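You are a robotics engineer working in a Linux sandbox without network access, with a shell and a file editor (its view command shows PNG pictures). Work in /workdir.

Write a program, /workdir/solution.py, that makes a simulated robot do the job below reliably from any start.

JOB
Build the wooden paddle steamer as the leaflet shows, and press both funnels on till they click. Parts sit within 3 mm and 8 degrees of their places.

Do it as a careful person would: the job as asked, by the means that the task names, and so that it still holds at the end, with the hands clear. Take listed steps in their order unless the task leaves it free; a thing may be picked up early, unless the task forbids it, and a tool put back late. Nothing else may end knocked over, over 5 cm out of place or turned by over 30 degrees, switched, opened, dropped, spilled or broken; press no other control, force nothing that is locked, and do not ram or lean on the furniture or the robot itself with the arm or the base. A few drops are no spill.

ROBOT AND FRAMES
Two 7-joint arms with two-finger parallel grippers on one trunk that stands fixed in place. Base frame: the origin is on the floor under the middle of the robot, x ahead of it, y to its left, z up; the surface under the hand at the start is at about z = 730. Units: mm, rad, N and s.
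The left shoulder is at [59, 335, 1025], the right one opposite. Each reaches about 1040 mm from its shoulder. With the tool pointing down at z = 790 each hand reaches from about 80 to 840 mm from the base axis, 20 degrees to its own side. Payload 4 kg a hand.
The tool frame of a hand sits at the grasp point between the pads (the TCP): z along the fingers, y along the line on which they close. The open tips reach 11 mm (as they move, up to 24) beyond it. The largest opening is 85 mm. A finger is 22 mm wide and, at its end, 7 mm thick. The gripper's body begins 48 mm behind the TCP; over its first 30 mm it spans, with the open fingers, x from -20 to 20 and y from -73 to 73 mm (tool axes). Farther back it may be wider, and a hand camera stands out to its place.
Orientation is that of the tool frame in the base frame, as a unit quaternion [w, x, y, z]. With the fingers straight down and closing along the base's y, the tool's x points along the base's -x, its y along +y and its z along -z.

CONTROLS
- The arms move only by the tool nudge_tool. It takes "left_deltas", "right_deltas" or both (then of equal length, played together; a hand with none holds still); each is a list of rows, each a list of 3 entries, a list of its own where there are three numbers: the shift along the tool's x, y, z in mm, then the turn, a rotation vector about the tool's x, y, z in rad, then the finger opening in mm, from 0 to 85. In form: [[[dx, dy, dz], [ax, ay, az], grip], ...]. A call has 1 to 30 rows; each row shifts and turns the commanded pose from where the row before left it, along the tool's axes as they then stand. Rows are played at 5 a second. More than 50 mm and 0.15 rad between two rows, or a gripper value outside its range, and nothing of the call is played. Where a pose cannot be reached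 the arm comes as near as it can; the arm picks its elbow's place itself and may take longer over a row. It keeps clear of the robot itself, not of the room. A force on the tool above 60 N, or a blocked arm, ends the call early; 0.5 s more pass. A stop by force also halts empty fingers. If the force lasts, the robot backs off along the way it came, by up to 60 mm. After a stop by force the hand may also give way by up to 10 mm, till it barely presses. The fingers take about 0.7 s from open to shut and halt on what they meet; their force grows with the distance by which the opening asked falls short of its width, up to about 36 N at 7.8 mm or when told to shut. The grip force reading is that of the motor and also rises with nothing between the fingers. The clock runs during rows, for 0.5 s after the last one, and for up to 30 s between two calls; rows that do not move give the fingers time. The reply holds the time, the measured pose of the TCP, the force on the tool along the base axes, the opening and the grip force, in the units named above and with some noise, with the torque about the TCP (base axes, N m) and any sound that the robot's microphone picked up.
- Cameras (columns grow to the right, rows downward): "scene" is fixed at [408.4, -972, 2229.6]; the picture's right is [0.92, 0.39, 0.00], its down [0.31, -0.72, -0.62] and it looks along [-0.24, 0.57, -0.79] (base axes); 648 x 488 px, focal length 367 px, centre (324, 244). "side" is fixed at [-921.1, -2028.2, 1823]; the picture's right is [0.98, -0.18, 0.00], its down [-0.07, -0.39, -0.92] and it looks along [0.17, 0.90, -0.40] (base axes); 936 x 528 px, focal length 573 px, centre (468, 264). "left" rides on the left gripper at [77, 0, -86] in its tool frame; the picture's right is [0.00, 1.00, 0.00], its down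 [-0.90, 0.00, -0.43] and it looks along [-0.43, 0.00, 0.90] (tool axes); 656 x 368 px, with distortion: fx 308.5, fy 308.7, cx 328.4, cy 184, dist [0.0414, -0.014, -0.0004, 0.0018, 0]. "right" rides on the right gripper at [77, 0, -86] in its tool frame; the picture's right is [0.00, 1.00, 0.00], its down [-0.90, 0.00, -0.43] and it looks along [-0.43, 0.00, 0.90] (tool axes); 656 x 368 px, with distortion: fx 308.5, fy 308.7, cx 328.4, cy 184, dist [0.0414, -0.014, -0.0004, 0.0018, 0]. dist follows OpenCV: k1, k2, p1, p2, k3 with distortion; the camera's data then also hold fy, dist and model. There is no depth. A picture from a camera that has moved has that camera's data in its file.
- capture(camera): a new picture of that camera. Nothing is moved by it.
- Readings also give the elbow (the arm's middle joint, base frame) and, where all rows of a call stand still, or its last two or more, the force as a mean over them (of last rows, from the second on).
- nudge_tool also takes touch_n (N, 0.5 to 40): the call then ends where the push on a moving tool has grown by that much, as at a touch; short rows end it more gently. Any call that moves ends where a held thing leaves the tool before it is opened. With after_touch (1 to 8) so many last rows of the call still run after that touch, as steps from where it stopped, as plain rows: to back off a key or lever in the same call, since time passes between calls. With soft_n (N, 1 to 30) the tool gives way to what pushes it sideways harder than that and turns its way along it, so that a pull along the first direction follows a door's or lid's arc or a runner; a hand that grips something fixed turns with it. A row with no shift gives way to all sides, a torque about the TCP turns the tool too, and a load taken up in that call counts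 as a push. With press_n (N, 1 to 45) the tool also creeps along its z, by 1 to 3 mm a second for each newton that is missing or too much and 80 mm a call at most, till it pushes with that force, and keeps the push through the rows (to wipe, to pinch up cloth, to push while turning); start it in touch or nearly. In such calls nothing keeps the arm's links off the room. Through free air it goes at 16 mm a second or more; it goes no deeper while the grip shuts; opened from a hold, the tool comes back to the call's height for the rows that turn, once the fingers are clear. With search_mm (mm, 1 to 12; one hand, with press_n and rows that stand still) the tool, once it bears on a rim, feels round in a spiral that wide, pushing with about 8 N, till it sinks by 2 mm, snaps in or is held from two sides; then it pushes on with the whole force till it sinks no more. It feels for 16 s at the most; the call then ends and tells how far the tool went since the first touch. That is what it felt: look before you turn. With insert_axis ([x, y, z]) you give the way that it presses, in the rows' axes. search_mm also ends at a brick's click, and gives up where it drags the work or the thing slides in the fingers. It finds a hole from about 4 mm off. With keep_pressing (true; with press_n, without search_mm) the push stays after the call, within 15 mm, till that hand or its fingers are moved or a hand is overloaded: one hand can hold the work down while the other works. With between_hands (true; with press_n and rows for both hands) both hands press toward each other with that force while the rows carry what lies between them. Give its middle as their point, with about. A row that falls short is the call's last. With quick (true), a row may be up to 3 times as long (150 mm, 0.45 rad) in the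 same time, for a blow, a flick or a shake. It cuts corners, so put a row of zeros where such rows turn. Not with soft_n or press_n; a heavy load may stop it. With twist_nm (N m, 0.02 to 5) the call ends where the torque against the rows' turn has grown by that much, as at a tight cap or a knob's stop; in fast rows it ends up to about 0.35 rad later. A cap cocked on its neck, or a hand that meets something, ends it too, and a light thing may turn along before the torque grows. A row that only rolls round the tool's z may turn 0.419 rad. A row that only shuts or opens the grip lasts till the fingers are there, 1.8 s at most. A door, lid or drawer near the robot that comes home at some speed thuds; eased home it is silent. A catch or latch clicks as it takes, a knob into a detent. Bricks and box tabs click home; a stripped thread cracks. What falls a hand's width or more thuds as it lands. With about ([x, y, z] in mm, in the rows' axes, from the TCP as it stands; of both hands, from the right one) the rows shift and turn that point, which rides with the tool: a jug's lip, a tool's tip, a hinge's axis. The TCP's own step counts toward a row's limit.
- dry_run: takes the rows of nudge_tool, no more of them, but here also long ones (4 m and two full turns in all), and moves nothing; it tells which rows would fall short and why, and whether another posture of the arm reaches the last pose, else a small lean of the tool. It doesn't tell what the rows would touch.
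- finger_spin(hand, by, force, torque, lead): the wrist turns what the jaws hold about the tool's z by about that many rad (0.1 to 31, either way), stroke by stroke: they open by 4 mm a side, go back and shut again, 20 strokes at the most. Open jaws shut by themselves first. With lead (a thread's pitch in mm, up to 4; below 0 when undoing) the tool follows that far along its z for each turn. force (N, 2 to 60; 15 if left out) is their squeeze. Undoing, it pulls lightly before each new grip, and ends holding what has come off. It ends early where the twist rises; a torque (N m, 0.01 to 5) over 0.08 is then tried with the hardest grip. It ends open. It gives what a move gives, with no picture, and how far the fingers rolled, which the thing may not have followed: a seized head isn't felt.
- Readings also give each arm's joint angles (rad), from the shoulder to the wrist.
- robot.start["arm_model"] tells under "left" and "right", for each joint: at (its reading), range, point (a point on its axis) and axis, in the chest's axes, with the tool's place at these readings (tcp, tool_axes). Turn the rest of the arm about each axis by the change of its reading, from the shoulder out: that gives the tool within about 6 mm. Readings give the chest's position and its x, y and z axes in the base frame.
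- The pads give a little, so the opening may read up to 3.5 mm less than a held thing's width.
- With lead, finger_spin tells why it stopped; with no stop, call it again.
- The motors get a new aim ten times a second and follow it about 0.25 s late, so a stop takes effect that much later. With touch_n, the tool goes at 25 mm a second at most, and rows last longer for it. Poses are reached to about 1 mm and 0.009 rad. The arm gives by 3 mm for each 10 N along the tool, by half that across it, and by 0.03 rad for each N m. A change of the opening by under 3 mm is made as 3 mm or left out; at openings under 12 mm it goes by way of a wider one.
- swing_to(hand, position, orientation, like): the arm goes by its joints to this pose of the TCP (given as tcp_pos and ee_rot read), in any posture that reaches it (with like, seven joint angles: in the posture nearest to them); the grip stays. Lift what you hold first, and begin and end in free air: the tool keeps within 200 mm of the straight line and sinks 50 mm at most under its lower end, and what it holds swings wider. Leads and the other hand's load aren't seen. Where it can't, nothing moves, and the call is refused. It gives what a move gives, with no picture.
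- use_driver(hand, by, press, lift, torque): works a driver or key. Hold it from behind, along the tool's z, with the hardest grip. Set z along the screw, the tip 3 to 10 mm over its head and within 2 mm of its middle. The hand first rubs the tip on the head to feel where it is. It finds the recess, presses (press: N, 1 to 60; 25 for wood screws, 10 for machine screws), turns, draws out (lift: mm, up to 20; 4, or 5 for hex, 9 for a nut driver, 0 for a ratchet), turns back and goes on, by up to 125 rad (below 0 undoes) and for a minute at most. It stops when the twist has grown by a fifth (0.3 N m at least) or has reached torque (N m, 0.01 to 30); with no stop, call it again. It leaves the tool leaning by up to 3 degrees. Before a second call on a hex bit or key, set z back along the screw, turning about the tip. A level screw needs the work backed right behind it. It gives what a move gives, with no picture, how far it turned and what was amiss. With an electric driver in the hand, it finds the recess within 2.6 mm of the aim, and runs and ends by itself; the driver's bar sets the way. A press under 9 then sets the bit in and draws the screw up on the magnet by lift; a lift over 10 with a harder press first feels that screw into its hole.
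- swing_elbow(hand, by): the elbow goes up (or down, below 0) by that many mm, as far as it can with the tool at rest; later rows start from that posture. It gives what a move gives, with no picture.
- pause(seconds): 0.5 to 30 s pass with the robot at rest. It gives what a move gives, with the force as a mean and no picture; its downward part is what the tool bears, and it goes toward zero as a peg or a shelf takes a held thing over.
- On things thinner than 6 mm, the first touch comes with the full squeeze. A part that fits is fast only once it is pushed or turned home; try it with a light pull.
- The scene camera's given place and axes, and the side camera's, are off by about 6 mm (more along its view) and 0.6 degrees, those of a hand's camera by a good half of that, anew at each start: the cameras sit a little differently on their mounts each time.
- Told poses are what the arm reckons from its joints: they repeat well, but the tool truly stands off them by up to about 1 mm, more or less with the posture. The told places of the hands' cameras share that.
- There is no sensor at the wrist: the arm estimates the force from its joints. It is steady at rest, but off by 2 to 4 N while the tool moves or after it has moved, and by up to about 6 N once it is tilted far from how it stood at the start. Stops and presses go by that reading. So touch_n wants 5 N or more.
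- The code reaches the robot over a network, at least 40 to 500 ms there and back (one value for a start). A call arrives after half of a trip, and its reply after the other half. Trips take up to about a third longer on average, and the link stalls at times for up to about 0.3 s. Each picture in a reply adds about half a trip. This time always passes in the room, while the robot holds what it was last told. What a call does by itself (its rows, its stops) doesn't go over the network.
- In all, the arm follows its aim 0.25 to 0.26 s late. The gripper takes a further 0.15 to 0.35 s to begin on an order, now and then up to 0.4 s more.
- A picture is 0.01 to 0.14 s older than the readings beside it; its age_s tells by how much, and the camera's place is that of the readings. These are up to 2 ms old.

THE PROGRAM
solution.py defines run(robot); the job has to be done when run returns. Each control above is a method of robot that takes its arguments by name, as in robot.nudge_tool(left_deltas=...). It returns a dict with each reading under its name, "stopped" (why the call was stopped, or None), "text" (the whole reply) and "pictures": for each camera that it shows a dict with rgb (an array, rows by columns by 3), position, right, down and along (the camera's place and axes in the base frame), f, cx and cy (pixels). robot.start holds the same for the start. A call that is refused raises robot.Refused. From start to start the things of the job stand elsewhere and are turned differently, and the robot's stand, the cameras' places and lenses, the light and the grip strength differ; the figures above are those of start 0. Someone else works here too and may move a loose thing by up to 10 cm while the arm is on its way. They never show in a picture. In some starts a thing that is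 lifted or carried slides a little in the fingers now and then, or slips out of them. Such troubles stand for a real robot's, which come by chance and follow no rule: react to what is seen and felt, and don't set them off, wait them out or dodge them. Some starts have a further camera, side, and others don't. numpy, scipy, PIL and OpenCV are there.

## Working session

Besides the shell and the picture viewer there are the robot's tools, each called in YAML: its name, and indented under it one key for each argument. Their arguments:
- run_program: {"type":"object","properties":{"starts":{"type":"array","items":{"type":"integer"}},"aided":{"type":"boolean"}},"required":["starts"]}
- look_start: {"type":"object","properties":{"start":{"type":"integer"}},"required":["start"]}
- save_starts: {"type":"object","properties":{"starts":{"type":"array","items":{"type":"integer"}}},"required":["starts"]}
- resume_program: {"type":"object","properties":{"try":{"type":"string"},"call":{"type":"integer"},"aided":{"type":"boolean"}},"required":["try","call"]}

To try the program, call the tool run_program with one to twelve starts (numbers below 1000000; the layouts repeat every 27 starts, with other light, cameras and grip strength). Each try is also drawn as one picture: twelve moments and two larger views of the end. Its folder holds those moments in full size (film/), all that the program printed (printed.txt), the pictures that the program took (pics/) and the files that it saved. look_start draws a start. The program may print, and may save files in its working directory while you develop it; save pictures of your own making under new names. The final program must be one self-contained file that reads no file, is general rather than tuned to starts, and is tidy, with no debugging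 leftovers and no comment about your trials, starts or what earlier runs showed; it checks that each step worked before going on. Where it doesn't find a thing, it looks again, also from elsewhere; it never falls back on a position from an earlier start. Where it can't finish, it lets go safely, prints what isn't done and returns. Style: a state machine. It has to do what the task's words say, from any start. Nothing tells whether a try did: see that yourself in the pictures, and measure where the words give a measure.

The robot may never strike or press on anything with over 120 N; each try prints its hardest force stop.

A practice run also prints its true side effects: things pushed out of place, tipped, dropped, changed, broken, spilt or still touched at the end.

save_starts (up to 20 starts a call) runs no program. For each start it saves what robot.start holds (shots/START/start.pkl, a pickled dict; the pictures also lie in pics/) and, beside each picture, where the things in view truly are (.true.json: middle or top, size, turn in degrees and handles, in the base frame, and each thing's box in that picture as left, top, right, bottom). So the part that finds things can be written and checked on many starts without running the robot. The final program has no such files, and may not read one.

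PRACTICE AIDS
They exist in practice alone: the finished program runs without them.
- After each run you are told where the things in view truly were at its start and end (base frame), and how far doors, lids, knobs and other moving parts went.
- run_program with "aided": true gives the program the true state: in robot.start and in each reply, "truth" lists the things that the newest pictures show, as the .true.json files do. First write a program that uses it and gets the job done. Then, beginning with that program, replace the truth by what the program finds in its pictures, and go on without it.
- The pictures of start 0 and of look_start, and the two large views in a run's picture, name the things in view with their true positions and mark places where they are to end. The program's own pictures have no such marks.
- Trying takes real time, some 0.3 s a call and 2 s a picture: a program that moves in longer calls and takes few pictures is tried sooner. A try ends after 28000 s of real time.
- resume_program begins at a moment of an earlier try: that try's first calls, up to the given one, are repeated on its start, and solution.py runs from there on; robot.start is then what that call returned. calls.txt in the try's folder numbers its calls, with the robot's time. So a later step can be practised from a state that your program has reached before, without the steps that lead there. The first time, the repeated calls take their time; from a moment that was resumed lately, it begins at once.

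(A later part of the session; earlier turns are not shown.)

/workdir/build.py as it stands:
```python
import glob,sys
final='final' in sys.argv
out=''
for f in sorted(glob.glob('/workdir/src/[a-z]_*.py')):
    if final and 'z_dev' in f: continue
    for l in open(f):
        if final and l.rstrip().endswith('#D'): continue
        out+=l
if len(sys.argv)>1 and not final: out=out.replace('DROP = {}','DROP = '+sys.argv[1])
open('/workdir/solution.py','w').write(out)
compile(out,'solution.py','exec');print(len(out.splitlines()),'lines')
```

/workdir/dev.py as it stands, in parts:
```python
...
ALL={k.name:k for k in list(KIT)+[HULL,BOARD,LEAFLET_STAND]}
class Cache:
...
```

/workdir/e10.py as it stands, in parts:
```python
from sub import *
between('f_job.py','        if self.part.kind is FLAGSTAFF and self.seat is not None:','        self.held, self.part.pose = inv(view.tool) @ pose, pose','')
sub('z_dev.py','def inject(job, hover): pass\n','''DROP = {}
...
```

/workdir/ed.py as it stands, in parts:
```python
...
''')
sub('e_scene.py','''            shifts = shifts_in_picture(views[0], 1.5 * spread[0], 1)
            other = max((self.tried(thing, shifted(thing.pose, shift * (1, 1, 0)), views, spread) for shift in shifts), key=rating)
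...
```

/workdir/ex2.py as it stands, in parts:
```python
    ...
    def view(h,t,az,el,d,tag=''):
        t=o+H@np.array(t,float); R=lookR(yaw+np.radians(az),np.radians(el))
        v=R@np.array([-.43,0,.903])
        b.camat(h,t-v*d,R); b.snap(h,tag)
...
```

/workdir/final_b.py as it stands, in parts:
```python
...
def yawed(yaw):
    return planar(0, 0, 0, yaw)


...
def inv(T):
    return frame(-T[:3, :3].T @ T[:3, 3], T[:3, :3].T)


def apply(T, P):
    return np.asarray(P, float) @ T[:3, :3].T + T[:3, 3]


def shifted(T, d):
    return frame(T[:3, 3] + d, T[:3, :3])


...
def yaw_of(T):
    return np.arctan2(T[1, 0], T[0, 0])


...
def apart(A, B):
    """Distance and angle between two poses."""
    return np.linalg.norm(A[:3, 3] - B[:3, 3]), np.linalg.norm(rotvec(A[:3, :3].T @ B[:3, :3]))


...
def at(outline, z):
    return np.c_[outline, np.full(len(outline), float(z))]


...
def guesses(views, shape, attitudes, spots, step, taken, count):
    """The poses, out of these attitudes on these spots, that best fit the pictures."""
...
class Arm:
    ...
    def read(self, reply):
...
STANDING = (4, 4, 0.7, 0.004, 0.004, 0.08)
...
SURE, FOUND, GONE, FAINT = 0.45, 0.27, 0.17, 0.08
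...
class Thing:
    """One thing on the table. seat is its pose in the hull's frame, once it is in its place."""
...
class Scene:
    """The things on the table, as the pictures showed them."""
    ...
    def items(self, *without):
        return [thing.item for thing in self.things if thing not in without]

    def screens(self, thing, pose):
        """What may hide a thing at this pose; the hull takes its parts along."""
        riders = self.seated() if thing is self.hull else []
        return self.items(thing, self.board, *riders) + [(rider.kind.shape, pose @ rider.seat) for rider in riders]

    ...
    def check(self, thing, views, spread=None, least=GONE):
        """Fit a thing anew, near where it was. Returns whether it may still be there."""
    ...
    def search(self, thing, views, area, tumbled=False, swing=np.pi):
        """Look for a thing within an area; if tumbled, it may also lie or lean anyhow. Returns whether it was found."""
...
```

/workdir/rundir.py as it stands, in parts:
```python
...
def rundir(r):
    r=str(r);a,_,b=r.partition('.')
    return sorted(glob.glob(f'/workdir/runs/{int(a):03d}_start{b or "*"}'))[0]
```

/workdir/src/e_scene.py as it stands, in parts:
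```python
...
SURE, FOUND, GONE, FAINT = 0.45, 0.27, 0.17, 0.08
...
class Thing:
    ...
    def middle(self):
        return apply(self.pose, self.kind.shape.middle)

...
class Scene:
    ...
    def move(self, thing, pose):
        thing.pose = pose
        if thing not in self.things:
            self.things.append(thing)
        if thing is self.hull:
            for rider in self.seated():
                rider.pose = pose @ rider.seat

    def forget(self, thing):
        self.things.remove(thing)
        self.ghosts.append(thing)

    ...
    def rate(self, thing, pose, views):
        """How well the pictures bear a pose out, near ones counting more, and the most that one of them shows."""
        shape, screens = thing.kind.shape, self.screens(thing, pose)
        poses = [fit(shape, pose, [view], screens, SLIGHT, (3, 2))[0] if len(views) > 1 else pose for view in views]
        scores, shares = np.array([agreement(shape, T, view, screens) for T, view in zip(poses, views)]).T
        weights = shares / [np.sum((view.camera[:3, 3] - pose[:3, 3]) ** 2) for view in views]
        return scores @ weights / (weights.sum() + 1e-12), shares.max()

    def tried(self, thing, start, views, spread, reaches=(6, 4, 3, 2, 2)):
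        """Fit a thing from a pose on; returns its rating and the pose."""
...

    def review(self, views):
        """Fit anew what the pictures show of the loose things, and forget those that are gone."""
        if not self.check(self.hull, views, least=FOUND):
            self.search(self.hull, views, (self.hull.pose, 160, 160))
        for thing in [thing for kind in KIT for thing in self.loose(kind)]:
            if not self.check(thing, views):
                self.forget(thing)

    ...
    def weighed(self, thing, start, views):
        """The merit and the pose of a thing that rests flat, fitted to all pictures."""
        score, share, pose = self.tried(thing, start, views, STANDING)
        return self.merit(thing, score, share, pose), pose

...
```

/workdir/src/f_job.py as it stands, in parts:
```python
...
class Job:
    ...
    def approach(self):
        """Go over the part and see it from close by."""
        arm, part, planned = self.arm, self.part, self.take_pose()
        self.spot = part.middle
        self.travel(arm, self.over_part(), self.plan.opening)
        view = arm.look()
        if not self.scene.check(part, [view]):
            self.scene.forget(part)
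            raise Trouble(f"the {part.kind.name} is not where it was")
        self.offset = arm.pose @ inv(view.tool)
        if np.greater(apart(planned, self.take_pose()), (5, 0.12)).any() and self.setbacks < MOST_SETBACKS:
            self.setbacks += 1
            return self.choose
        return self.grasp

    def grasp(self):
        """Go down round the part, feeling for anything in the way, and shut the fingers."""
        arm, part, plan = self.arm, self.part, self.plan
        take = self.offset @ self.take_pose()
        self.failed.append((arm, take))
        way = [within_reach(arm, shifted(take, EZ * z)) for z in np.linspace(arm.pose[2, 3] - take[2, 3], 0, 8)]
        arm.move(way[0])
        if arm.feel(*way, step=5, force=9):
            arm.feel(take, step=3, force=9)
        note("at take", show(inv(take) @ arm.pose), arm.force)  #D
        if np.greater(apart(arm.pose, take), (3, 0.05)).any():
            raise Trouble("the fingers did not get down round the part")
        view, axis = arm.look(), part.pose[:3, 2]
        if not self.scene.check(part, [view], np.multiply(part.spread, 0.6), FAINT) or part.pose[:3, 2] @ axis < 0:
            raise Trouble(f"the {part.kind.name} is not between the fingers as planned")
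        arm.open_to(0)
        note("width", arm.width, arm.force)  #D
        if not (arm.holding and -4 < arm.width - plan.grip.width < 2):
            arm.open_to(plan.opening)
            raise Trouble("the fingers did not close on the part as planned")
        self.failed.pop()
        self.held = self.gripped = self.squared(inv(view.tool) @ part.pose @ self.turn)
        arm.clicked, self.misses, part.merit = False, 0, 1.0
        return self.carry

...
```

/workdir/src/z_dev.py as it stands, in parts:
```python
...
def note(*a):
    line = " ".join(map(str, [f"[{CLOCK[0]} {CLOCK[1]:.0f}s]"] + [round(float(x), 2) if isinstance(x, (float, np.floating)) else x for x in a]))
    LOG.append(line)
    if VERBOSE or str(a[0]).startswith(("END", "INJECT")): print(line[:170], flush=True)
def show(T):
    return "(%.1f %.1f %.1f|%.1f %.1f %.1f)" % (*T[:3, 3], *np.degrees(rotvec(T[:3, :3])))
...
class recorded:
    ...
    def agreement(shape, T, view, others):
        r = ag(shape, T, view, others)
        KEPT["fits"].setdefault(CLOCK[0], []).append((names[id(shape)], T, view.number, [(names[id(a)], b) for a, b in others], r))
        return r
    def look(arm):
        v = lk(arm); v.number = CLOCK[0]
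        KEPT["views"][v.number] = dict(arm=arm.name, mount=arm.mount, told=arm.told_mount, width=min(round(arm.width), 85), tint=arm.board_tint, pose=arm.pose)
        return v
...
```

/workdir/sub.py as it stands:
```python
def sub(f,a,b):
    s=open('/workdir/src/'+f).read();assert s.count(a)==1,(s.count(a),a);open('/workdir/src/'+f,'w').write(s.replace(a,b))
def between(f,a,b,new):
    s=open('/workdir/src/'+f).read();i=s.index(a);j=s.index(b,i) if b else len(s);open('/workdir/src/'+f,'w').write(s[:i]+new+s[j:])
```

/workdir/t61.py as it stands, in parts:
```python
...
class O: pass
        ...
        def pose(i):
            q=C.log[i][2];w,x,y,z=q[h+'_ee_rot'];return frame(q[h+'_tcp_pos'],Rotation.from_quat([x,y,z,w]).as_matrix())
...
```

View /workdir/v/a.png

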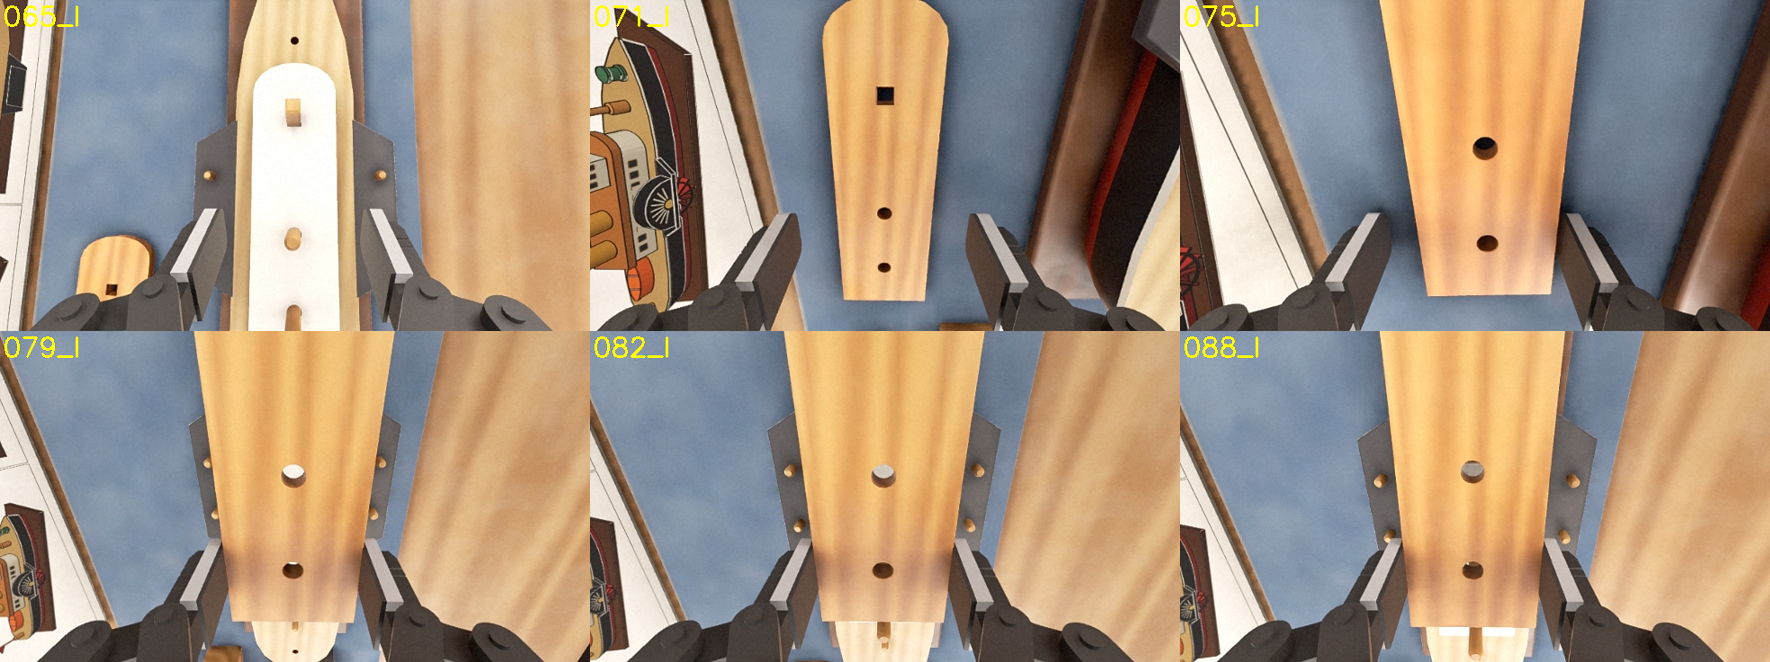

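```bash
cd /workdir && nproc; ls -d runs/*/kept.pkl | tail -40 | tr '\n' ' '; echo; sed -n 1,60p runs/040_start64/log.txt | cut -c1-150; sed -n 60,92p src/b_models.py; sed -n 170,236p src/b_models.py; cat sub.py
```

```text
2
runs/024_start30/kept.pkl runs/024_start31/kept.pkl runs/024_start32/kept.pkl runs/024_start33/kept.pkl runs/024_start34/kept.pkl runs/024_start35/kept.pkl runs/025_start10/kept.pkl runs/025_start11/kept.pkl runs/025_start12/kept.pkl runs/025_start7/kept.pkl runs/025_start8/kept.pkl runs/025_start9/kept.pkl runs/026_start9/kept.pkl runs/027_start9/kept.pkl runs/028_start11/kept.pkl runs/028_start12/kept.pkl runs/028_start7/kept.pkl runs/028_start9/kept.pkl runs/032_start1008/kept.pkl runs/032_start1014/kept.pkl runs/032_start102/kept.pkl runs/032_start12/kept.pkl runs/032_start2004/kept.pkl runs/032_start2023/kept.pkl runs/032_start2035/kept.pkl runs/032_start2052/kept.pkl runs/033_start12/kept.pkl runs/033_start7/kept.pkl runs/036_start50/kept.pkl runs/036_start56/kept.pkl runs/037_start14/kept.pkl runs/037_start20/kept.pkl runs/037_start26/kept.pkl runs/037_start3/kept.pkl runs/038_start10/kept.pkl runs/038_start17/kept.pkl runs/038_start22/kept.pkl runs/038_start5/kept.pkl runs/040_start62/kept.pkl runs/040_start64/kept.pkl 
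[9 22s] board [675.  89.] [319. 750.] 9
[9 22s] search hull [0.52 0.33 0.06 0.02]
[9 22s]    found (622.1 82.7 738.7|-0.4 -0.0 -81.2) up [ 0. -0.  1.]
[18 37s] right mount [ 78.82   1.87 -86.15] [ 0.23  0.11 -0.31] hull (623.7 82.3 737.8|-0.0 -0.0 -80.8) [0.51 0.53 0.41 0.44]
[32 61s] left mount [ 76.37   2.22 -79.77] [ 0.4  -0.01  0.13] hull (621.4 82.8 737.2|-0.1 0.2 -80.8) [0.75 0.72 0.79 0.74]
[32 61s]    check board 0.68 0.72 (1.6 0.7 -0.1|-0.0 -0.0 0.5)
[32 61s] search leaflet [0.48 0.33 0.3  0.3 ]
[32 61s]    found (840.5 111.1 729.9|-0.0 -0.0 -80.5) up [ 0. -0.  1.]
[32 61s] search saloon block [0.85 0.58 0.56 0.22]
[32 61s]    found (789.7 -9.8 737.2|0.3 -0.2 -77.3) up [-0.    0.01  1.  ]
[32 61s] search wheelhouse [0.75 0.42 0.39 0.24]
[32 61s]    found (818.3 -153.9 737.3|0.0 -0.0 -69.1) up [-0.  0.  1.]
[32 61s] search funnel [0.74 0.64 0.19 0.15]
[32 61s]    found (737.0 369.2 737.1|-0.0 0.1 -81.1) up [-0. -0.  1.]
[32 61s] search funnel [0.64 0.19 0.16 0.15]
[32 61s]    found (743.8 -165.9 736.8|0.0 -0.0 -80.4) up [0. 0. 1.]
[32 61s] search paddle box [0.72 0.61 0.26 0.26]
[32 61s]    found (537.5 352.0 738.0|-0.0 0.0 -72.7) up [ 0. -0.  1.]
[32 61s] search paddle box [0.61 0.39 0.26 0.22]
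[32 61s]    found (623.6 -205.7 736.1|-0.0 0.1 -91.0) up [-0. -0.  1.]
[32 61s] search capstan [0.81 0.71 0.01 0.01]
[32 61s]    found (681.5 -181.4 737.1|-0.0 0.0 -82.4) up [ 0. -0.  1.]
[32 61s] search lifeboat [0.61 0.16 0.1  0.1 ]
[32 61s]    found (597.4 356.7 738.1|0.0 -0.0 -86.7) up [-0.  0.  1.]
[32 61s] search sun deck [0.58 0.34 0.21 0.16]
[32 61s]    found (751.3 221.8 736.6|0.0 0.1 -82.4) up [-0. -0.  1.]
[32 61s] search mast holder [0.72 0.43 0.33 0.32]
[32 61s]    found (663.4 387.7 737.5|0.1 -0.0 -80.8) up [-0.  0.  1.]
[32 61s] search mast [0.58 0.09 0.08 0.05]
[32 61s]    found (658.5 415.0 760.0|-0.0 0.1 -79.7) up [-0. -0.  1.]
[32 61s] search flagstaff [0.49 0.31 0.26 0.09]
[32 61s]    found (668.1 360.2 759.1|-0.0 0.0 12.5) up [-0. -0.  1.]
[32 61s] == saloon block left 1.9 w 50 lean [32, 32] [-6.76  0.   31.44] 66 60 
[37 94s]    check saloon block 0.95 0.81 (-0.2 -0.8 0.2|-0.0 0.0 -0.6)
[39 99s] at take (-0.7 0.1 0.2|0.1 -0.3 0.2) [-0.2  0.3  0.7]
[40 99s]    check saloon block 0.94 0.67 (0.1 0.0 -0.0|-0.0 -0.0 0.0)
[41 101s] width 50.0 [-0.6  0.9  0.6]
[44 105s] held 0.92 (0.1 -0.0 0.2|0.0 -0.2 -0.1) 0.94 (0.6 -0.1 -0.6|-0.0 -0.9 -0.0)
[44 105s]    check hull 0.74 0.08 (0.8 -0.1 0.1|0.0 0.0 -0.1)
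[44 105s]    off (-1.0 -0.1 87.6|-0.3 0.0 0.3)
[46 107s] held 0.92 (0.1 -0.0 0.2|0.0 -0.2 -0.1) 0.94 (0.6 -0.1 -0.6|-0.0 -0.9 -0.1)
[46 107s]    check hull 0.85 0.13 (-0.2 -0.2 0.3|-0.1 -0.0 0.0)
[46 107s]    off (0.4 -0.4 66.6|0.3 0.1 -0.3)
[47 113s] insert [ 0.11 -0.1   0.  ] [ 0.9 -0.3  6.7]
[48 114s] push 12 {}  [-0.9  0.5 11.2] 820.9
[48 114s] left [ 0.01 -0.1  -0.2 ]
[49 114s] held 0.81 (-0.1 0.0 0.4|0.0 -0.3 -0.1) 0.81 (0.1 0.0 0.5|0.0 -0.4 -0.1)
[49 114s]    check hull 0.82 0.19 (0.2 0.3 -0.1|-0.0 -0.0 0.0)
[49 114s]    off (0.2 0.1 -0.3|0.4 -0.1 0.1)
[53 119s]    check hull 0.81 0.38 (0.2 -0.5 -0.1|-0.0 -0.0 -0.0)
[53 119s]    check saloon block 0.98 0.85 (-0.1 -0.1 -0.3|0.0 -0.0 0.1)
[53 119s]    seat saloon block (-0.1 -0.1 -0.3|0.0 -0.0 0.1)
[53 119s]    check saloon block 0.98 0.85 (-0.1 -0.1 -0.3|0.0 -0.0 0.1)
[53 119s] == sun deck left 1.3 w 56 lean [0, 0] [ 0.   0.  21.4] 72 66 
[58 124s]    check sun deck 0.92 0.98 (-0.7 -0.6 0.5|-0.0 0.1 -0.4)
[60 128s] at take (0.2 0.6 0.5|0.1 -0.2 0.0) [-1.3 -1.1  1. ]
[61 128s]    check sun deck 0.62 0.85 (-0.2 0.3 -0.2|-0.0 -0.0 -0.0)
[62 130s] width 56.1 [-1.1 -0.3  0.4]
[65 135s] held 0.87 (-0.0 0.0 0.8|-0.0 -0.2 0.0) 0.88 (-0.0 0.0 0.7|0.0 -0.4 0.0)
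[65 135s]    check hull 0.67 0.07 (-1.5 0.7 0.1|0.0 -0.0 0.1)
                     (120, 37.3), (155.3, 27.2), (182.2, 14.3), (200.2, 2.4)])
    stripe = at(deck * (0.993, 0.968), DECK - 6)
    shape.prism(oblong(-204.8, 204.8, -59.9, 59.9), 0, 10.3, "brown")
    shape.loft([at(deck * (0.94, 0.8), 10), stripe], "black", edges=False)
    shape.loft([stripe, at(deck, DECK)], "white", cap="deck")

    def pin(x, y, radius, height):
        profile = [(radius, DECK), (radius, DECK + height - 1.7), (radius - 1.2, DECK + height)]
        shape.turned(profile, "wood", x, y, n=12)

    for side in (-1, 1):
        sponson = np.array([(-61.7, 41.2), (61.7, 41.2), (43.4, 69.4), (-43.4, 69.4)]) * (1, side)
        shape.prism(sponson, DECK - 6, DECK, "black", edges=False).mark(at(sponson, DECK + 0.06), EZ, "black")
        for x in (-20, 20):
            pin(x, 58 * side, 3.0, 9)
    for x, radius, height in ((-139, 2.9, 9), (-111, 2.9, 9), (-58, 3.85, 62), (-16, 3.85, 62), (160, 2.9, 11.5)):
        pin(x, 0, radius, height)
    shape.loft([at(square(h, 52), DECK + z) for h, z in ((4, 0), (4, 54.2), (2.8, 56))], "wood")
    for x in (-180, 120):
        shape.mark(at(circle(2.85, x, 0, 12), DECK + 0.06), EZ, "black")
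    return shape.done()


def plank_shape(half_length, half_width, height, colour):
    """The saloon and the sun deck: square aft, rounded forward, with holes for the three posts."""
    nose = [(half_length - 18.7 * (1 - np.sin(t)), half_width * np.cos(t)) for t in np.linspace(0, 1.55, 9)]
    shape = Shape().prism(mirrored([(-half_length, half_width)] + nose), 0, height, colour)
    for z, normal in ((0, -EZ), (height, EZ)):
        for hole in (circle(3.95, -61, 0, 16), circle(3.95, -19, 0, 16), square(4.1, 49)):
            shape.mark(at(hole, z), normal, "black")
    return shape


    grid = product(np.arange(-span, span + 0.1, 2.0), np.arange(heights[0], heights[1] + 0.1, 1.0))
    return across, width, np.array([u * along + z * EZ for u, z in grid if np.hypot(u, z) <= within])


class Kind:
    """A sort of thing: its shape, the number of turns about z that leave it alike (0 if round),
    where it may be gripped and how deep it goes onto its pins."""

    def __init__(self, name, shape, fold, patches=(), depth=0.0):
        self.name, self.shape, self.fold, self.patches, self.depth = name, shape, fold, patches, depth
        self.turns = even_turns(fold or 24)
        self.peg = -shape.corners[:, 2].min()

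    def usual(self, pose):
        """Of a lying thing's poses that look the same, always the one with the same side up."""
        if not self.fold:
            return pose @ yawed(np.arctan2(pose[2, 1], pose[2, 0]))
        return max(pose @ self.turns, key=lambda alike: alike[2, 0] + 0.4 * alike[2, 1])

    @cached_property
    def attitudes(self):
        """The ways in which the thing can rest on a flat top, the most upright first."""
        planes, centre = ConvexHull(self.shape.corners).equations, self.shape.mass_centre
        heights = -(planes[:, :3] @ centre + planes[:, 3])
        feet = centre + heights[:, None] * planes[:, :3]
        steady = ((feet @ planes[:, :3].T + planes[:, 3]).max(1) < 0.05) & (heights < 2.6 * heights.min())
        ups = []
        for k in sorted(np.flatnonzero(steady), key=lambda k: (round(heights[k], 1), abs(planes[k, 1]))):
            up = self.usual(frame(R=levelling(-planes[k, :3])))[2, :3]
            if all(angle(up, other) > 0.7 for other in ups):
                ups.append(up)
        return [levelling(up) for up in sorted(ups, key=lambda up: -up[2])]

    @cached_property
    def slants(self):
        """Ways in which it can lean on another, evenly spread."""
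        step = 2.1 if self.peg else 0.4
        return [rot(tilt * EY) @ rot(turn * EZ) for tilt in np.arange(0.35, 3, 0.35)
                for turn in (np.arange(0, 2 * np.pi / self.fold, step / np.sin(tilt)) if self.fold else [0])]


HULL = Kind("hull", hull_shape(), 1)
BOARD = Kind("board", Shape(8.0, grain=2.0).prism(oblong(-380, 380, -162.5, 162.5), -BOARD_THICKNESS, 0, "blue").done(), 2)
LEAFLET_STAND = Kind("leaflet", leaflet_shape(), 1)
HOLDER = Kind("mast holder", Shape().prism(oblong(-52, 52, -21, 21), 0, HOLDER_HEIGHT, "wood").done(), 2)
SALOON = Kind("saloon block", saloon_shape(), 1, [patch(EY, 50, 42, (1, 29))], 62)
SUN_DECK = Kind("sun deck", plank_shape(91, 28.1, 10, "teak").done(), 1, [patch(EY, 56, 42, (1, 10))], 32)
FUNNEL = Kind("funnel", funnel_shape(), 0, [patch(EY, 26, 0, (1, 61))], 22)
WHEELHOUSE = Kind("wheelhouse", wheelhouse_shape(), 4, [patch(EY, 40, 18, (29, 31)), patch(EY, 36, 16, (1, 26))], 16)
PADDLE_BOX = Kind("paddle box", paddle_box_shape(), 2, [patch(EY, 22, 22, (2, 37), 37), patch(EX, 76, 10, (1, 10))], 9)
LIFEBOAT = Kind("lifeboat", lifeboat_shape(), 2, [patch(EY, 24, 6, (6, 18)), patch(EX, 61, 0, (8, 18))], 9)
CAPSTAN = Kind("capstan", capstan_shape(), 0, [patch(EY, 18, 0, (1, 20))], 11.5)
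MAST = Kind("mast", mast_shape(), 0, [patch(EY, 16, 0, (63, 77)), patch(EY, 14, 0, (1, 18))], 14)
FLAGSTAFF = Kind("flagstaff", with_flag(staff_shape(2.2, 2, 62.2)), 1,
                 [patch(rot(EZ * a) @ EY, 14, 0, (1, 18)) for a in np.radians(np.arange(-80, 91, 10))], 14)
FLAG = with_flag(Shape(1.0))

# The leaflet's steps 2 to 8: what goes where, in the hull's frame (x to the bow, z up from the board).
STEPS = [
    [(SALOON, (3, 0, DECK))],
    [(SUN_DECK, (3, 0, DECK + 30))],
    [(FUNNEL, (-58, 0, DECK + 40)), (FUNNEL, (-16, 0, DECK + 40))],
    [(WHEELHOUSE, (52, 0, DECK + 40))],
    [(PADDLE_BOX, (0, 58, DECK)), (PADDLE_BOX, (0, -58, DECK))],
    [(CAPSTAN, (160, 0, DECK)), (LIFEBOAT, (-125, 0, DECK))],
    [(MAST, (120, 0, DECK)), (FLAGSTAFF, (-180, 0, DECK))],
]
def sub(f,a,b):
    s=open('/workdir/src/'+f).read();assert s.count(a)==1,(s.count(a),a);open('/workdir/src/'+f,'w').write(s.replace(a,b))
def between(f,a,b,new):
    s=open('/workdir/src/'+f).read();i=s.index(a);j=s.index(b,i) if b else len(s);open('/workdir/src/'+f,'w').write(s[:i]+new+s[j:])
```

```bash
cd /workdir && cp -r src src_v7 && cat > t68.py <<'E'
from tr import *
VERBOSE.clear()
def events(run):
    C=Cache(run);L=open(rundir(run)+'/log.txt').read().splitlines()
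    for i,l in enumerate(L):
        if '] at take' in l and 'check' in L[i-1] and 'check' in L[i+1]:
            name=re.search(r'check (\D+) ',L[i-1])[1];cs=[int(L[j][1:].split()[0]) for j in(i-1,i+1)]
            out=[]
            for c in cs:
                n,T,vc,o,r=max([f for f in C.d['fits'][c] if f[0]==name],key=lambda f:f[4][0]);out.append((C.view(vc),T,o,r))
            yield name,out
def scene_of(name,T,o):
    s=Scene();s.things=[Thing(ALL[a],b) for a,b in o];t=Thing(ALL[name],T);s.things.append(t);return s,t
if __name__=='__main__':
  stats={};t0=time.time()
  for run in sys.argv[2:]:
    rng=np.random.default_rng(1)
    for name,out in events(run):
        for stage,(v,T,o,r) in enumerate(out):
            for k in range(int(sys.argv[1])):
                if k==0: d=np.zeros(3)
                else:
                    d=yawed(yaw_of(T))[:3,:3]@(rng.uniform(-1,1)*min(100,1.6*ALL[name].shape.radius),rng.uniform(-10,10),0)
                s,t=scene_of(name,shifted(T,d),o)
                ok=s.check(t,[v]) if stage==0 else s.check(t,[v],np.multiply(STANDING,.6),FAINT)
                err=np.linalg.norm(t.pose[:3,3]-T[:3,3]);sc=agreement(t.kind.shape,t.pose,v,s.screens(t,t.pose))[0]
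                res='rej' if not ok else 'ok' if err<2.5 else 'WRONG'
                stats.setdefault((name,stage),[]).append((res,sc,r[0],k==0))
  for k,v in sorted(stats.items()):
    print(k,{r:sum(x[0]==r for x in v if not x[3]) for r in('ok','rej','WRONG')},'zero bad',sum(x[3] and x[0]!='ok' for x in v),'true min %.2f'%min(x[2] for x in v),'wrong',np.sort([x[1] for x in v if x[0]=='WRONG'])[::-1][:14:2])
  print(time.time()-t0)
E
python t68.py 13 40.62 40.64 37.3 37.14 38.5 38.10
```

```text
('capstan', 0) {'ok': 31, 'rej': 39, 'WRONG': 2} zero bad 0 true min 0.56 wrong [0.19]
('capstan', 1) {'ok': 15, 'rej': 51, 'WRONG': 6} zero bad 0 true min 0.20 wrong [0.13 0.11 0.09]
('flagstaff', 0) {'ok': 9, 'rej': 108, 'WRONG': 27} zero bad 0 true min 0.53 wrong [0.42 0.34 0.31 0.28 0.26 0.24 0.23]
('flagstaff', 1) {'ok': 10, 'rej': 61, 'WRONG': 73} zero bad 0 true min 0.59 wrong [0.47 0.31 0.27 0.25 0.24 0.22 0.22]
('funnel', 0) {'ok': 25, 'rej': 113, 'WRONG': 18} zero bad 0 true min 0.67 wrong [0.26 0.22 0.21 0.19 0.18 0.18 0.17]
('funnel', 1) {'ok': 6, 'rej': 125, 'WRONG': 25} zero bad 0 true min 0.70 wrong [0.21 0.14 0.13 0.11 0.01 0.   0.  ]
('lifeboat', 0) {'ok': 17, 'rej': 53, 'WRONG': 2} zero bad 0 true min 0.72 wrong [0.31]
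('lifeboat', 1) {'ok': 4, 'rej': 48, 'WRONG': 20} zero bad 0 true min 0.53 wrong [0.27 0.13 0.12 0.11 0.1  0.1  0.08]
('mast', 0) {'ok': 7, 'rej': 82, 'WRONG': 19} zero bad 0 true min 0.46 wrong [0.56 0.23 0.05 0.01 0.   0.   0.  ]
('mast', 1) {'ok': 3, 'rej': 62, 'WRONG': 43} zero bad 0 true min 0.45 wrong [0.12 0.1  0.09 0.09 0.05 0.01 0.  ]
('paddle box', 0) {'ok': 27, 'rej': 114, 'WRONG': 27} zero bad 0 true min 0.48 wrong [0.39 0.34 0.3  0.27 0.26 0.25 0.23]
('paddle box', 1) {'ok': 0, 'rej': 126, 'WRONG': 42} zero bad 0 true min 0.55 wrong [0.35 0.29 0.27 0.24 0.2  0.17 0.14]
('saloon block', 0) {'ok': 15, 'rej': 0, 'WRONG': 57} zero bad 0 true min 0.94 wrong [0.69 0.68 0.68 0.67 0.67 0.65 0.65]
('saloon block', 1) {'ok': 8, 'rej': 25, 'WRONG': 39} zero bad 0 true min 0.90 wrong [0.81 0.7  0.67 0.65 0.6  0.57 0.56]
('sun deck', 0) {'ok': 0, 'rej': 0, 'WRONG': 72} zero bad 0 true min 0.92 wrong [0.75 0.71 0.69 0.65 0.65 0.64 0.63]
('sun deck', 1) {'ok': 0, 'rej': 33, 'WRONG': 39} zero bad 0 true min 0.62 wrong [0.7  0.69 0.68 0.67 0.66 0.64 0.62]
('wheelhouse', 0) {'ok': 15, 'rej': 39, 'WRONG': 18} zero bad 0 true min 0.73 wrong [0.36 0.29 0.27 0.27 0.26 0.25 0.24]
('wheelhouse', 1) {'ok': 0, 'rej': 57, 'WRONG': 15} zero bad 0 true min 0.63 wrong [0.33 0.33 0.29 0.24 0.15 0.14 0.1 ]
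417.0239408016205
```

```bash
cd /workdir && python - <<'E'
from sub import *
sub('e_scene.py','''    def review(self, views):''','''    def follow(self, part, view, spread=None, least=GONE):
        """Check a loose part, and also look for it round about: if it was shifted, some edges still fit where it was."""
        shape, there = part.kind.shape, self.check(part, [view], spread, least)
        grid = part.middle[:2] + list(product(range(-102, 103, 3), repeat=2))
        spots = at(grid, apply(part.pose, shape.corners)[:, 2].min())
        starts = guesses([view], shape, [part.pose[:3, :3]], spots, 3, self.items(part, self.board), 6)
        merit, pose = max((self.weighed(part, start, [view]) for start in starts), key=rating, default=(0, None))
        here = self.rate(part, part.pose, [view])[0]
        note("   follow", round(here, 2), round(merit, 2), show(inv(part.pose) @ pose) if merit else "")  #D
        if merit < max(here + 0.1, SURE):
            return there
        self.move(part, pose)
        return True

    def review(self, views):''')
s=open('t68.py').read()
s=s.replace("ok=s.check(t,[v]) if stage==0 else s.check(t,[v],np.multiply(STANDING,.6),FAINT)","ok=s.follow(t,v) if stage==0 else s.follow(t,v,np.multiply(STANDING,.6),FAINT)")
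open('t69.py','w').write(s)
E
(python t69.py 9 40.62 40.64 37.3 > o1.txt &  python t69.py 9 37.14 38.5 38.10 > o2.txt; wait); cat o1.txt o2.txt
```

```text
('capstan', 0) {'ok': 24, 'rej': 0, 'WRONG': 0} zero bad 0 true min 0.56 wrong []
('capstan', 1) {'ok': 9, 'rej': 13, 'WRONG': 2} zero bad 0 true min 0.20 wrong [0.11]
('flagstaff', 0) {'ok': 3, 'rej': 24, 'WRONG': 5} zero bad 0 true min 0.75 wrong [0.25 0.19 0.  ]
('flagstaff', 1) {'ok': 5, 'rej': 10, 'WRONG': 17} zero bad 0 true min 0.69 wrong [0.58 0.53 0.47 0.45 0.14 0.   0.  ]
('funnel', 0) {'ok': 48, 'rej': 0, 'WRONG': 0} zero bad 0 true min 0.67 wrong []
('funnel', 1) {'ok': 48, 'rej': 0, 'WRONG': 0} zero bad 0 true min 0.77 wrong []
('lifeboat', 0) {'ok': 24, 'rej': 0, 'WRONG': 0} zero bad 0 true min 0.79 wrong []
('lifeboat', 1) {'ok': 24, 'rej': 0, 'WRONG': 0} zero bad 0 true min 0.68 wrong []
('mast', 0) {'ok': 1, 'rej': 22, 'WRONG': 9} zero bad 0 true min 0.60 wrong [0.03 0.   0.   0.   0.  ]
('mast', 1) {'ok': 2, 'rej': 14, 'WRONG': 16} zero bad 0 true min 0.56 wrong [0.11 0.08 0.02 0.   0.   0.   0.  ]
('paddle box', 0) {'ok': 56, 'rej': 0, 'WRONG': 0} zero bad 0 true min 0.48 wrong []
('paddle box', 1) {'ok': 53, 'rej': 3, 'WRONG': 0} zero bad 0 true min 0.55 wrong []
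('saloon block', 0) {'ok': 24, 'rej': 0, 'WRONG': 0} zero bad 0 true min 0.94 wrong []
('saloon block', 1) {'ok': 14, 'rej': 0, 'WRONG': 10} zero bad 0 true min 0.94 wrong [0.81 0.77 0.77 0.76 0.75]
('sun deck', 0) {'ok': 24, 'rej': 0, 'WRONG': 0} zero bad 0 true min 0.92 wrong []
('sun deck', 1) {'ok': 24, 'rej': 0, 'WRONG': 0} zero bad 0 true min 0.62 wrong []
('wheelhouse', 0) {'ok': 24, 'rej': 0, 'WRONG': 0} zero bad 0 true min 0.73 wrong []
('wheelhouse', 1) {'ok': 24, 'rej': 0, 'WRONG': 0} zero bad 0 true min 0.63 wrong []
232.49974846839905
('capstan', 0) {'ok': 24, 'rej': 0, 'WRONG': 0} zero bad 0 true min 0.62 wrong []
('capstan', 1) {'ok': 17, 'rej': 7, 'WRONG': 0} zero bad 0 true min 0.30 wrong []
('flagstaff', 0) {'ok': 28, 'rej': 29, 'WRONG': 7} zero bad 0 true min 0.53 wrong [0.48 0.37 0.26 0.2 ]
('flagstaff', 1) {'ok': 36, 'rej': 11, 'WRONG': 17} zero bad 0 true min 0.59 wrong [0.57 0.48 0.47 0.3  0.23 0.18 0.17]
('funnel', 0) {'ok': 48, 'rej': 6, 'WRONG': 2} zero bad 0 true min 0.68 wrong [0.2]
('funnel', 1) {'ok': 49, 'rej': 4, 'WRONG': 3} zero bad 0 true min 0.70 wrong [0.01 0.  ]
('lifeboat', 0) {'ok': 24, 'rej': 0, 'WRONG': 0} zero bad 0 true min 0.72 wrong []
('lifeboat', 1) {'ok': 24, 'rej': 0, 'WRONG': 0} zero bad 0 true min 0.53 wrong []
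('mast', 0) {'ok': 1, 'rej': 28, 'WRONG': 11} zero bad 0 true min 0.46 wrong [0.03 0.   0.   0.   0.   0.  ]
('mast', 1) {'ok': 5, 'rej': 17, 'WRONG': 18} zero bad 0 true min 0.45 wrong [0.17 0.09 0.   0.   0.   0.   0.  ]
('paddle box', 0) {'ok': 55, 'rej': 1, 'WRONG': 0} zero bad 0 true min 0.56 wrong []
('paddle box', 1) {'ok': 45, 'rej': 9, 'WRONG': 2} zero bad 0 true min 0.72 wrong [0.21]
('saloon block', 0) {'ok': 24, 'rej': 0, 'WRONG': 0} zero bad 0 true min 0.98 wrong []
('saloon block', 1) {'ok': 10, 'rej': 0, 'WRONG': 14} zero bad 0 true min 0.90 wrong [0.84 0.83 0.82 0.82 0.81 0.8  0.8 ]
('sun deck', 0) {'ok': 24, 'rej': 0, 'WRONG': 0} zero bad 0 true min 0.94 wrong []
('sun deck', 1) {'ok': 24, 'rej': 0, 'WRONG': 0} zero bad 0 true min 0.93 wrong []
('wheelhouse', 0) {'ok': 24, 'rej': 0, 'WRONG': 0} zero bad 0 true min 0.86 wrong []
('wheelhouse', 1) {'ok': 24, 'rej': 0, 'WRONG': 0} zero bad 0 true min 0.66 wrong []
296.41786313056946
```

```bash
cd /workdir && python - <<'E'
from sub import *
between('e_scene.py','''        merit, pose = max((self.weighed(part, start, [view]) for start in starts)''','''    def review(self''','''        fits = [self.tried(part, start, [view], STANDING) for start in starts]
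        score, _, pose = max((entry for entry in fits if entry[1] > 0.35), key=rating, default=(0, 0, None))
        note("   follow", round(self.rate(part, part.pose, [view])[0], 2), round(score, 2), show(inv(part.pose) @ pose) if score else "")  #D
        if score < max(self.rate(part, part.pose, [view])[0] + 0.08, SURE):
            return there
        self.move(part, pose)
        return True

''')
E
(python t69.py 9 40.62 40.64 37.3 37.20 > o1.txt &  python t69.py 9 37.14 38.5 38.10 > o2.txt; wait); cat o1.txt o2.txt | grep -v "rej': 0, 'WRONG': 0} zero bad 0"
```

```text
('capstan', 1) {'ok': 12, 'rej': 18, 'WRONG': 2} zero bad 0 true min 0.20 wrong [0.11]
('flagstaff', 0) {'ok': 7, 'rej': 31, 'WRONG': 10} zero bad 0 true min 0.75 wrong [0.53 0.49 0.25 0.19 0.17]
('flagstaff', 1) {'ok': 14, 'rej': 9, 'WRONG': 25} zero bad 0 true min 0.69 wrong [0.59 0.53 0.53 0.47 0.47 0.45 0.17]
('funnel', 1) {'ok': 63, 'rej': 1, 'WRONG': 0} zero bad 0 true min 0.62 wrong []
('mast', 0) {'ok': 9, 'rej': 37, 'WRONG': 10} zero bad 0 true min 0.60 wrong [0.32 0.01 0.   0.   0.  ]
('mast', 1) {'ok': 12, 'rej': 23, 'WRONG': 21} zero bad 0 true min 0.55 wrong [0.23 0.2  0.14 0.11 0.06 0.01 0.  ]
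('paddle box', 0) {'ok': 79, 'rej': 1, 'WRONG': 0} zero bad 0 true min 0.48 wrong []
('paddle box', 1) {'ok': 75, 'rej': 5, 'WRONG': 0} zero bad 0 true min 0.55 wrong []
('saloon block', 1) {'ok': 22, 'rej': 0, 'WRONG': 10} zero bad 0 true min 0.94 wrong [0.81 0.79 0.77 0.77 0.75]
337.54516100883484
('capstan', 1) {'ok': 17, 'rej': 7, 'WRONG': 0} zero bad 0 true min 0.30 wrong []
('flagstaff', 0) {'ok': 28, 'rej': 29, 'WRONG': 7} zero bad 0 true min 0.53 wrong [0.48 0.37 0.26 0.2 ]
('flagstaff', 1) {'ok': 36, 'rej': 11, 'WRONG': 17} zero bad 0 true min 0.59 wrong [0.57 0.48 0.47 0.3  0.23 0.18 0.17]
('funnel', 0) {'ok': 48, 'rej': 6, 'WRONG': 2} zero bad 0 true min 0.68 wrong [0.2]
('funnel', 1) {'ok': 49, 'rej': 4, 'WRONG': 3} zero bad 0 true min 0.70 wrong [0.01 0.  ]
('mast', 0) {'ok': 8, 'rej': 22, 'WRONG': 10} zero bad 0 true min 0.46 wrong [0.03 0.   0.   0.   0.  ]
('mast', 1) {'ok': 7, 'rej': 15, 'WRONG': 18} zero bad 0 true min 0.45 wrong [0.17 0.09 0.   0.   0.   0.   0.  ]
('paddle box', 0) {'ok': 55, 'rej': 1, 'WRONG': 0} zero bad 0 true min 0.56 wrong []
('paddle box', 1) {'ok': 45, 'rej': 9, 'WRONG': 2} zero bad 0 true min 0.72 wrong [0.21]
('saloon block', 1) {'ok': 10, 'rej': 0, 'WRONG': 14} zero bad 0 true min 0.90 wrong [0.84 0.83 0.82 0.82 0.81 0.8  0.8 ]
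313.7755615711212
```

```bash
cd /workdir && python - <<'E'
from sub import *
between('e_scene.py','''    def follow(self''','''    def review(self''','''    def follow(self, part, view, spread=None, least=GONE):
        """Check a loose part, and also look for it round about: if it was shifted, some edges still fit where it was."""
        shape, there = part.kind.shape, self.check(part, [view], spread, least)

        def score(pose):
            value, share = self.rate(part, pose, [view])
            return value * (share > 0.35)

        grid = part.middle[:2] + list(product(range(-102, 103, 3), repeat=2))
        spots = at(grid, apply(part.pose, shape.corners)[:, 2].min())
        starts = guesses([view], shape, [part.pose[:3, :3]], spots, 3, self.items(part, self.board), 6)
        starts.append(max((shifted(part.pose, far * part.pose[:3, 0] * (1, 1, 0)) for far in range(-100, 101)), key=score))
        pose = max((self.tried(part, start, [view], STANDING)[2] for start in starts), key=score)
        note("   follow", round(self.rate(part, part.pose, [view])[0], 2), round(score(pose), 2), show(inv(part.pose) @ pose))  #D
        if score(pose) < max(self.rate(part, part.pose, [view])[0] + 0.08, SURE):
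            return there
        self.move(part, pose)
        return True

''')
E
(python t69.py 7 40.62 40.64 37.3 37.20 > o1.txt &  python t69.py 7 37.14 38.5 38.10 > o2.txt; wait); cat o1.txt o2.txt | grep -v "rej': 0, 'WRONG': 0} zero bad 0"
```

```text
Still running in the background as job /tmp/bash_jobs.1000/fa9a12fdb6fd (pid 11303).
```

```bash
cat /tmp/bash_jobs.1000/fa9a12fdb6fd/stdout /tmp/bash_jobs.1000/fa9a12fdb6fd/stderr
```

```text
('capstan', 1) {'ok': 6, 'rej': 16, 'WRONG': 2} zero bad 0 true min 0.20 wrong [0.01]
('flagstaff', 0) {'ok': 3, 'rej': 21, 'WRONG': 12} zero bad 0 true min 0.75 wrong [0.52 0.48 0.46 0.45 0.31 0.  ]
('flagstaff', 1) {'ok': 11, 'rej': 4, 'WRONG': 21} zero bad 0 true min 0.69 wrong [0.64 0.59 0.58 0.55 0.52 0.22 0.18]
('funnel', 0) {'ok': 44, 'rej': 3, 'WRONG': 1} zero bad 0 true min 0.65 wrong [0.21]
('funnel', 1) {'ok': 47, 'rej': 1, 'WRONG': 0} zero bad 0 true min 0.62 wrong []
('mast', 0) {'ok': 21, 'rej': 17, 'WRONG': 4} zero bad 0 true min 0.60 wrong [0. 0.]
('mast', 1) {'ok': 15, 'rej': 14, 'WRONG': 13} zero bad 0 true min 0.55 wrong [0.35 0.21 0.13 0.11 0.   0.   0.  ]
('paddle box', 1) {'ok': 52, 'rej': 7, 'WRONG': 1} zero bad 0 true min 0.55 wrong [0.1]
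('saloon block', 1) {'ok': 22, 'rej': 0, 'WRONG': 2} zero bad 0 true min 0.94 wrong [0.77]
785.8072330951691
('capstan', 1) {'ok': 11, 'rej': 7, 'WRONG': 0} zero bad 0 true min 0.30 wrong []
('flagstaff', 0) {'ok': 21, 'rej': 22, 'WRONG': 5} zero bad 0 true min 0.53 wrong [0.56 0.4  0.  ]
('flagstaff', 1) {'ok': 28, 'rej': 8, 'WRONG': 12} zero bad 0 true min 0.59 wrong [0.52 0.47 0.35 0.19 0.   0.  ]
('funnel', 0) {'ok': 40, 'rej': 2, 'WRONG': 0} zero bad 0 true min 0.68 wrong []
('funnel', 1) {'ok': 37, 'rej': 5, 'WRONG': 0} zero bad 0 true min 0.70 wrong []
('mast', 0) {'ok': 11, 'rej': 14, 'WRONG': 5} zero bad 0 true min 0.46 wrong [0. 0. 0.]
('mast', 1) {'ok': 6, 'rej': 13, 'WRONG': 11} zero bad 0 true min 0.45 wrong [0.15 0.09 0.   0.   0.   0.  ]
('paddle box', 0) {'ok': 41, 'rej': 1, 'WRONG': 0} zero bad 0 true min 0.56 wrong []
('paddle box', 1) {'ok': 35, 'rej': 7, 'WRONG': 0} zero bad 0 true min 0.72 wrong []
('saloon block', 1) {'ok': 16, 'rej': 0, 'WRONG': 2} zero bad 0 true min 0.90 wrong [0.83]
690.309725522995
```

```bash
cd /workdir && python - <<'E'
from sub import *
between('e_scene.py','''    def follow(self''','''    def review(self''','''    def follow(self, part, view, spread=None, least=GONE):
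        """Check a loose part. One that can slide about is also sought round about, since some of its edges
        may still fit where it was."""
        shape, there = part.kind.shape, self.check(part, [view], spread, least)
        if part.kind.peg:
            return there

        def score(pose):
            value, share = self.rate(part, pose, [view])
            return value * (share > 0.35)

        grid = part.middle[:2] + list(product(range(-102, 103, 3), repeat=2))
        spots = at(grid, apply(part.pose, shape.corners)[:, 2].min())
        starts = guesses([view], shape, [part.pose[:3, :3]], spots, 3, self.items(part, self.board), 6)
        slides = np.outer(np.arange(-shape.radius, shape.radius), part.pose[:3, 0] * (1, 1, 0))
        starts.append(max((shifted(part.pose, slide) for slide in slides), key=score))
        pose = max((self.tried(part, start, [view], STANDING)[2] for start in starts), key=score)
        note("   follow", round(self.rate(part, part.pose, [view])[0], 2), round(score(pose), 2), show(inv(part.pose) @ pose))  #D
        if score(pose) < max(self.rate(part, part.pose, [view])[0] + 0.08, SURE):
            return there
        self.move(part, pose)
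        return True

''')
sub('f_job.py','''        if not self.scene.check(part, [view]):
            self.scene.forget(part)''','''        if not self.scene.follow(part, view):
            self.scene.forget(part)''')
sub('f_job.py','''        view, axis = arm.look(), part.pose[:3, 2]
        if not self.scene.check(part, [view], np.multiply(part.spread, 0.6), FAINT) or part.pose[:3, 2] @ axis < 0:''',
'''        view, planned = arm.look(), part.pose
        if not self.scene.follow(part, view, np.multiply(part.spread, 0.6), FAINT) or apart(planned, part.pose)[0] > 10:''')
E
cat > t70.py <<'E'
from t68 import *
n=0;t0=time.time()
for run in sys.argv[1:]:
    try: E=list(events(run))
    except Exception as e: print(run,'skip',repr(e)[:60]);continue
    C=Cache(run)
    for name,out in E:
        for stage,(v,T,o,r) in enumerate(out):
            if stage==1:
                d=apart(out[0][1],T)[0]
                if d>6: print(run,name,'between looks',round(d,1))
            if ALL[name].peg: continue
            args=() if stage==0 else (np.multiply(STANDING,.6),FAINT)
            s,t=scene_of(name,T,o);s.check(t,[v],*args);T1=t.pose;a=s.rate(t,T1,[v])
            s,t=scene_of(name,T,o);s.follow(t,v,*args);n+=1
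            if apart(T1,t.pose)[0]>.01: print(run,name,stage,np.array(a),np.array(s.rate(t,t.pose,[v])),show(inv(T1)@t.pose),'up %.2f'%T[2,2],flush=True)
print(n,time.time()-t0)
E
(timeout 560 python t70.py 40.62 40.64 37.3 37.20 37.14 37.26 36.50 36.56 33.12 33.7 28.7 28.9 28.11 28.12 > o1.txt &  timeout 560 python t70.py 38.5 38.10 38.17 38.22 32.1008 32.1014 32.102 32.12 32.2004 32.2023 32.2035 32.2052 > o2.txt; wait); cat o1.txt o2.txt
```

```text
33.12 paddle box 0 [0.45 1.  ] [0.69 1.  ] (0.9 -0.1 1.2|0.3 0.2 -1.6) up -0.99
33.7 paddle box 0 [0.43 1.  ] [0.55 1.  ] (2.4 -0.3 -0.4|-0.0 -0.0 1.0) up 1.00
28.7 paddle box 0 [0.31 1.  ] [0.47 1.  ] (0.7 -0.1 -0.8|-0.1 0.8 -0.1) up -0.04
28.7 paddle box 1 [0.36 1.  ] [0.73 1.  ] (-0.2 0.3 -0.8|0.0 1.6 0.0) up -0.00
28.7 paddle box between looks 9.9
28.7 paddle box 0 [0.29 1.  ] [0.6 1. ] (-0.8 0.1 -1.6|0.2 -1.7 0.1) up -0.04
28.7 paddle box 1 [0.56 1.  ] [0.66 1.  ] (0.1 -0.8 -0.0|0.0 -0.6 -0.2) up 0.04
28.9 lifeboat 0 [0.29 1.  ] [0.85 1.  ] (2.0 0.0 0.2|-0.0 -0.0 0.8) up 1.00
28.11 lifeboat 0 [0.74 1.  ] [0.84 1.  ] (-0.3 -0.1 -0.6|-0.0 0.0 -0.4) up 1.00
28.11 lifeboat 1 [0.8 1. ] [0.9 1. ] (0.0 0.0 -0.7|-0.0 0.0 0.1) up 1.00
354 233.59330701828003
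218 142.57456517219543
```

```bash
cd /workdir && python build.py final && cp solution.py final_c.py && md5sum solution.py && diff final_b.py final_c.py; awk 'length>130' solution.py | wc -l; grep -n "note(\|#D\|open(\|pickle" solution.py; python -m pyflakes solution.py 2>&1 | head
```

```text
2145 lines
60d8e294047d7f2bf179632d8bba1331  solution.py
1373a1374,1395
>     def follow(self, part, view, spread=None, least=GONE):
>         """Check a loose part. One that can slide about is also sought round about, since some of its edges
>         may still fit where it was."""
>         shape, there = part.kind.shape, self.check(part, [view], spread, least)
>         if part.kind.peg:
>             return there
> 
>         def score(pose):
>             value, share = self.rate(part, pose, [view])
>             return value * (share > 0.35)
> 
>         grid = part.middle[:2] + list(product(range(-102, 103, 3), repeat=2))
>         spots = at(grid, apply(part.pose, shape.corners)[:, 2].min())
>         starts = guesses([view], shape, [part.pose[:3, :3]], spots, 3, self.items(part, self.board), 6)
>         slides = np.outer(np.arange(-shape.radius, shape.radius), part.pose[:3, 0] * (1, 1, 0))
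>         starts.append(max((shifted(part.pose, slide) for slide in slides), key=score))
>         pose = max((self.tried(part, start, [view], STANDING)[2] for start in starts), key=score)
>         if score(pose) < max(self.rate(part, part.pose, [view])[0] + 0.08, SURE):
>             return there
>         self.move(part, pose)
>         return True
> 
1834c1856
<         if not self.scene.check(part, [view]):
---
>         if not self.scene.follow(part, view):
1854,1855c1876,1877
<         view, axis = arm.look(), part.pose[:3, 2]
<         if not self.scene.check(part, [view], np.multiply(part.spread, 0.6), FAINT) or part.pose[:3, 2] @ axis < 0:
---
>         view, planned = arm.look(), part.pose
>         if not self.scene.follow(part, view, np.multiply(part.spread, 0.6), FAINT) or apart(planned, part.pose)[0] > 10:
0
python3.13: No module named pyflakes
```

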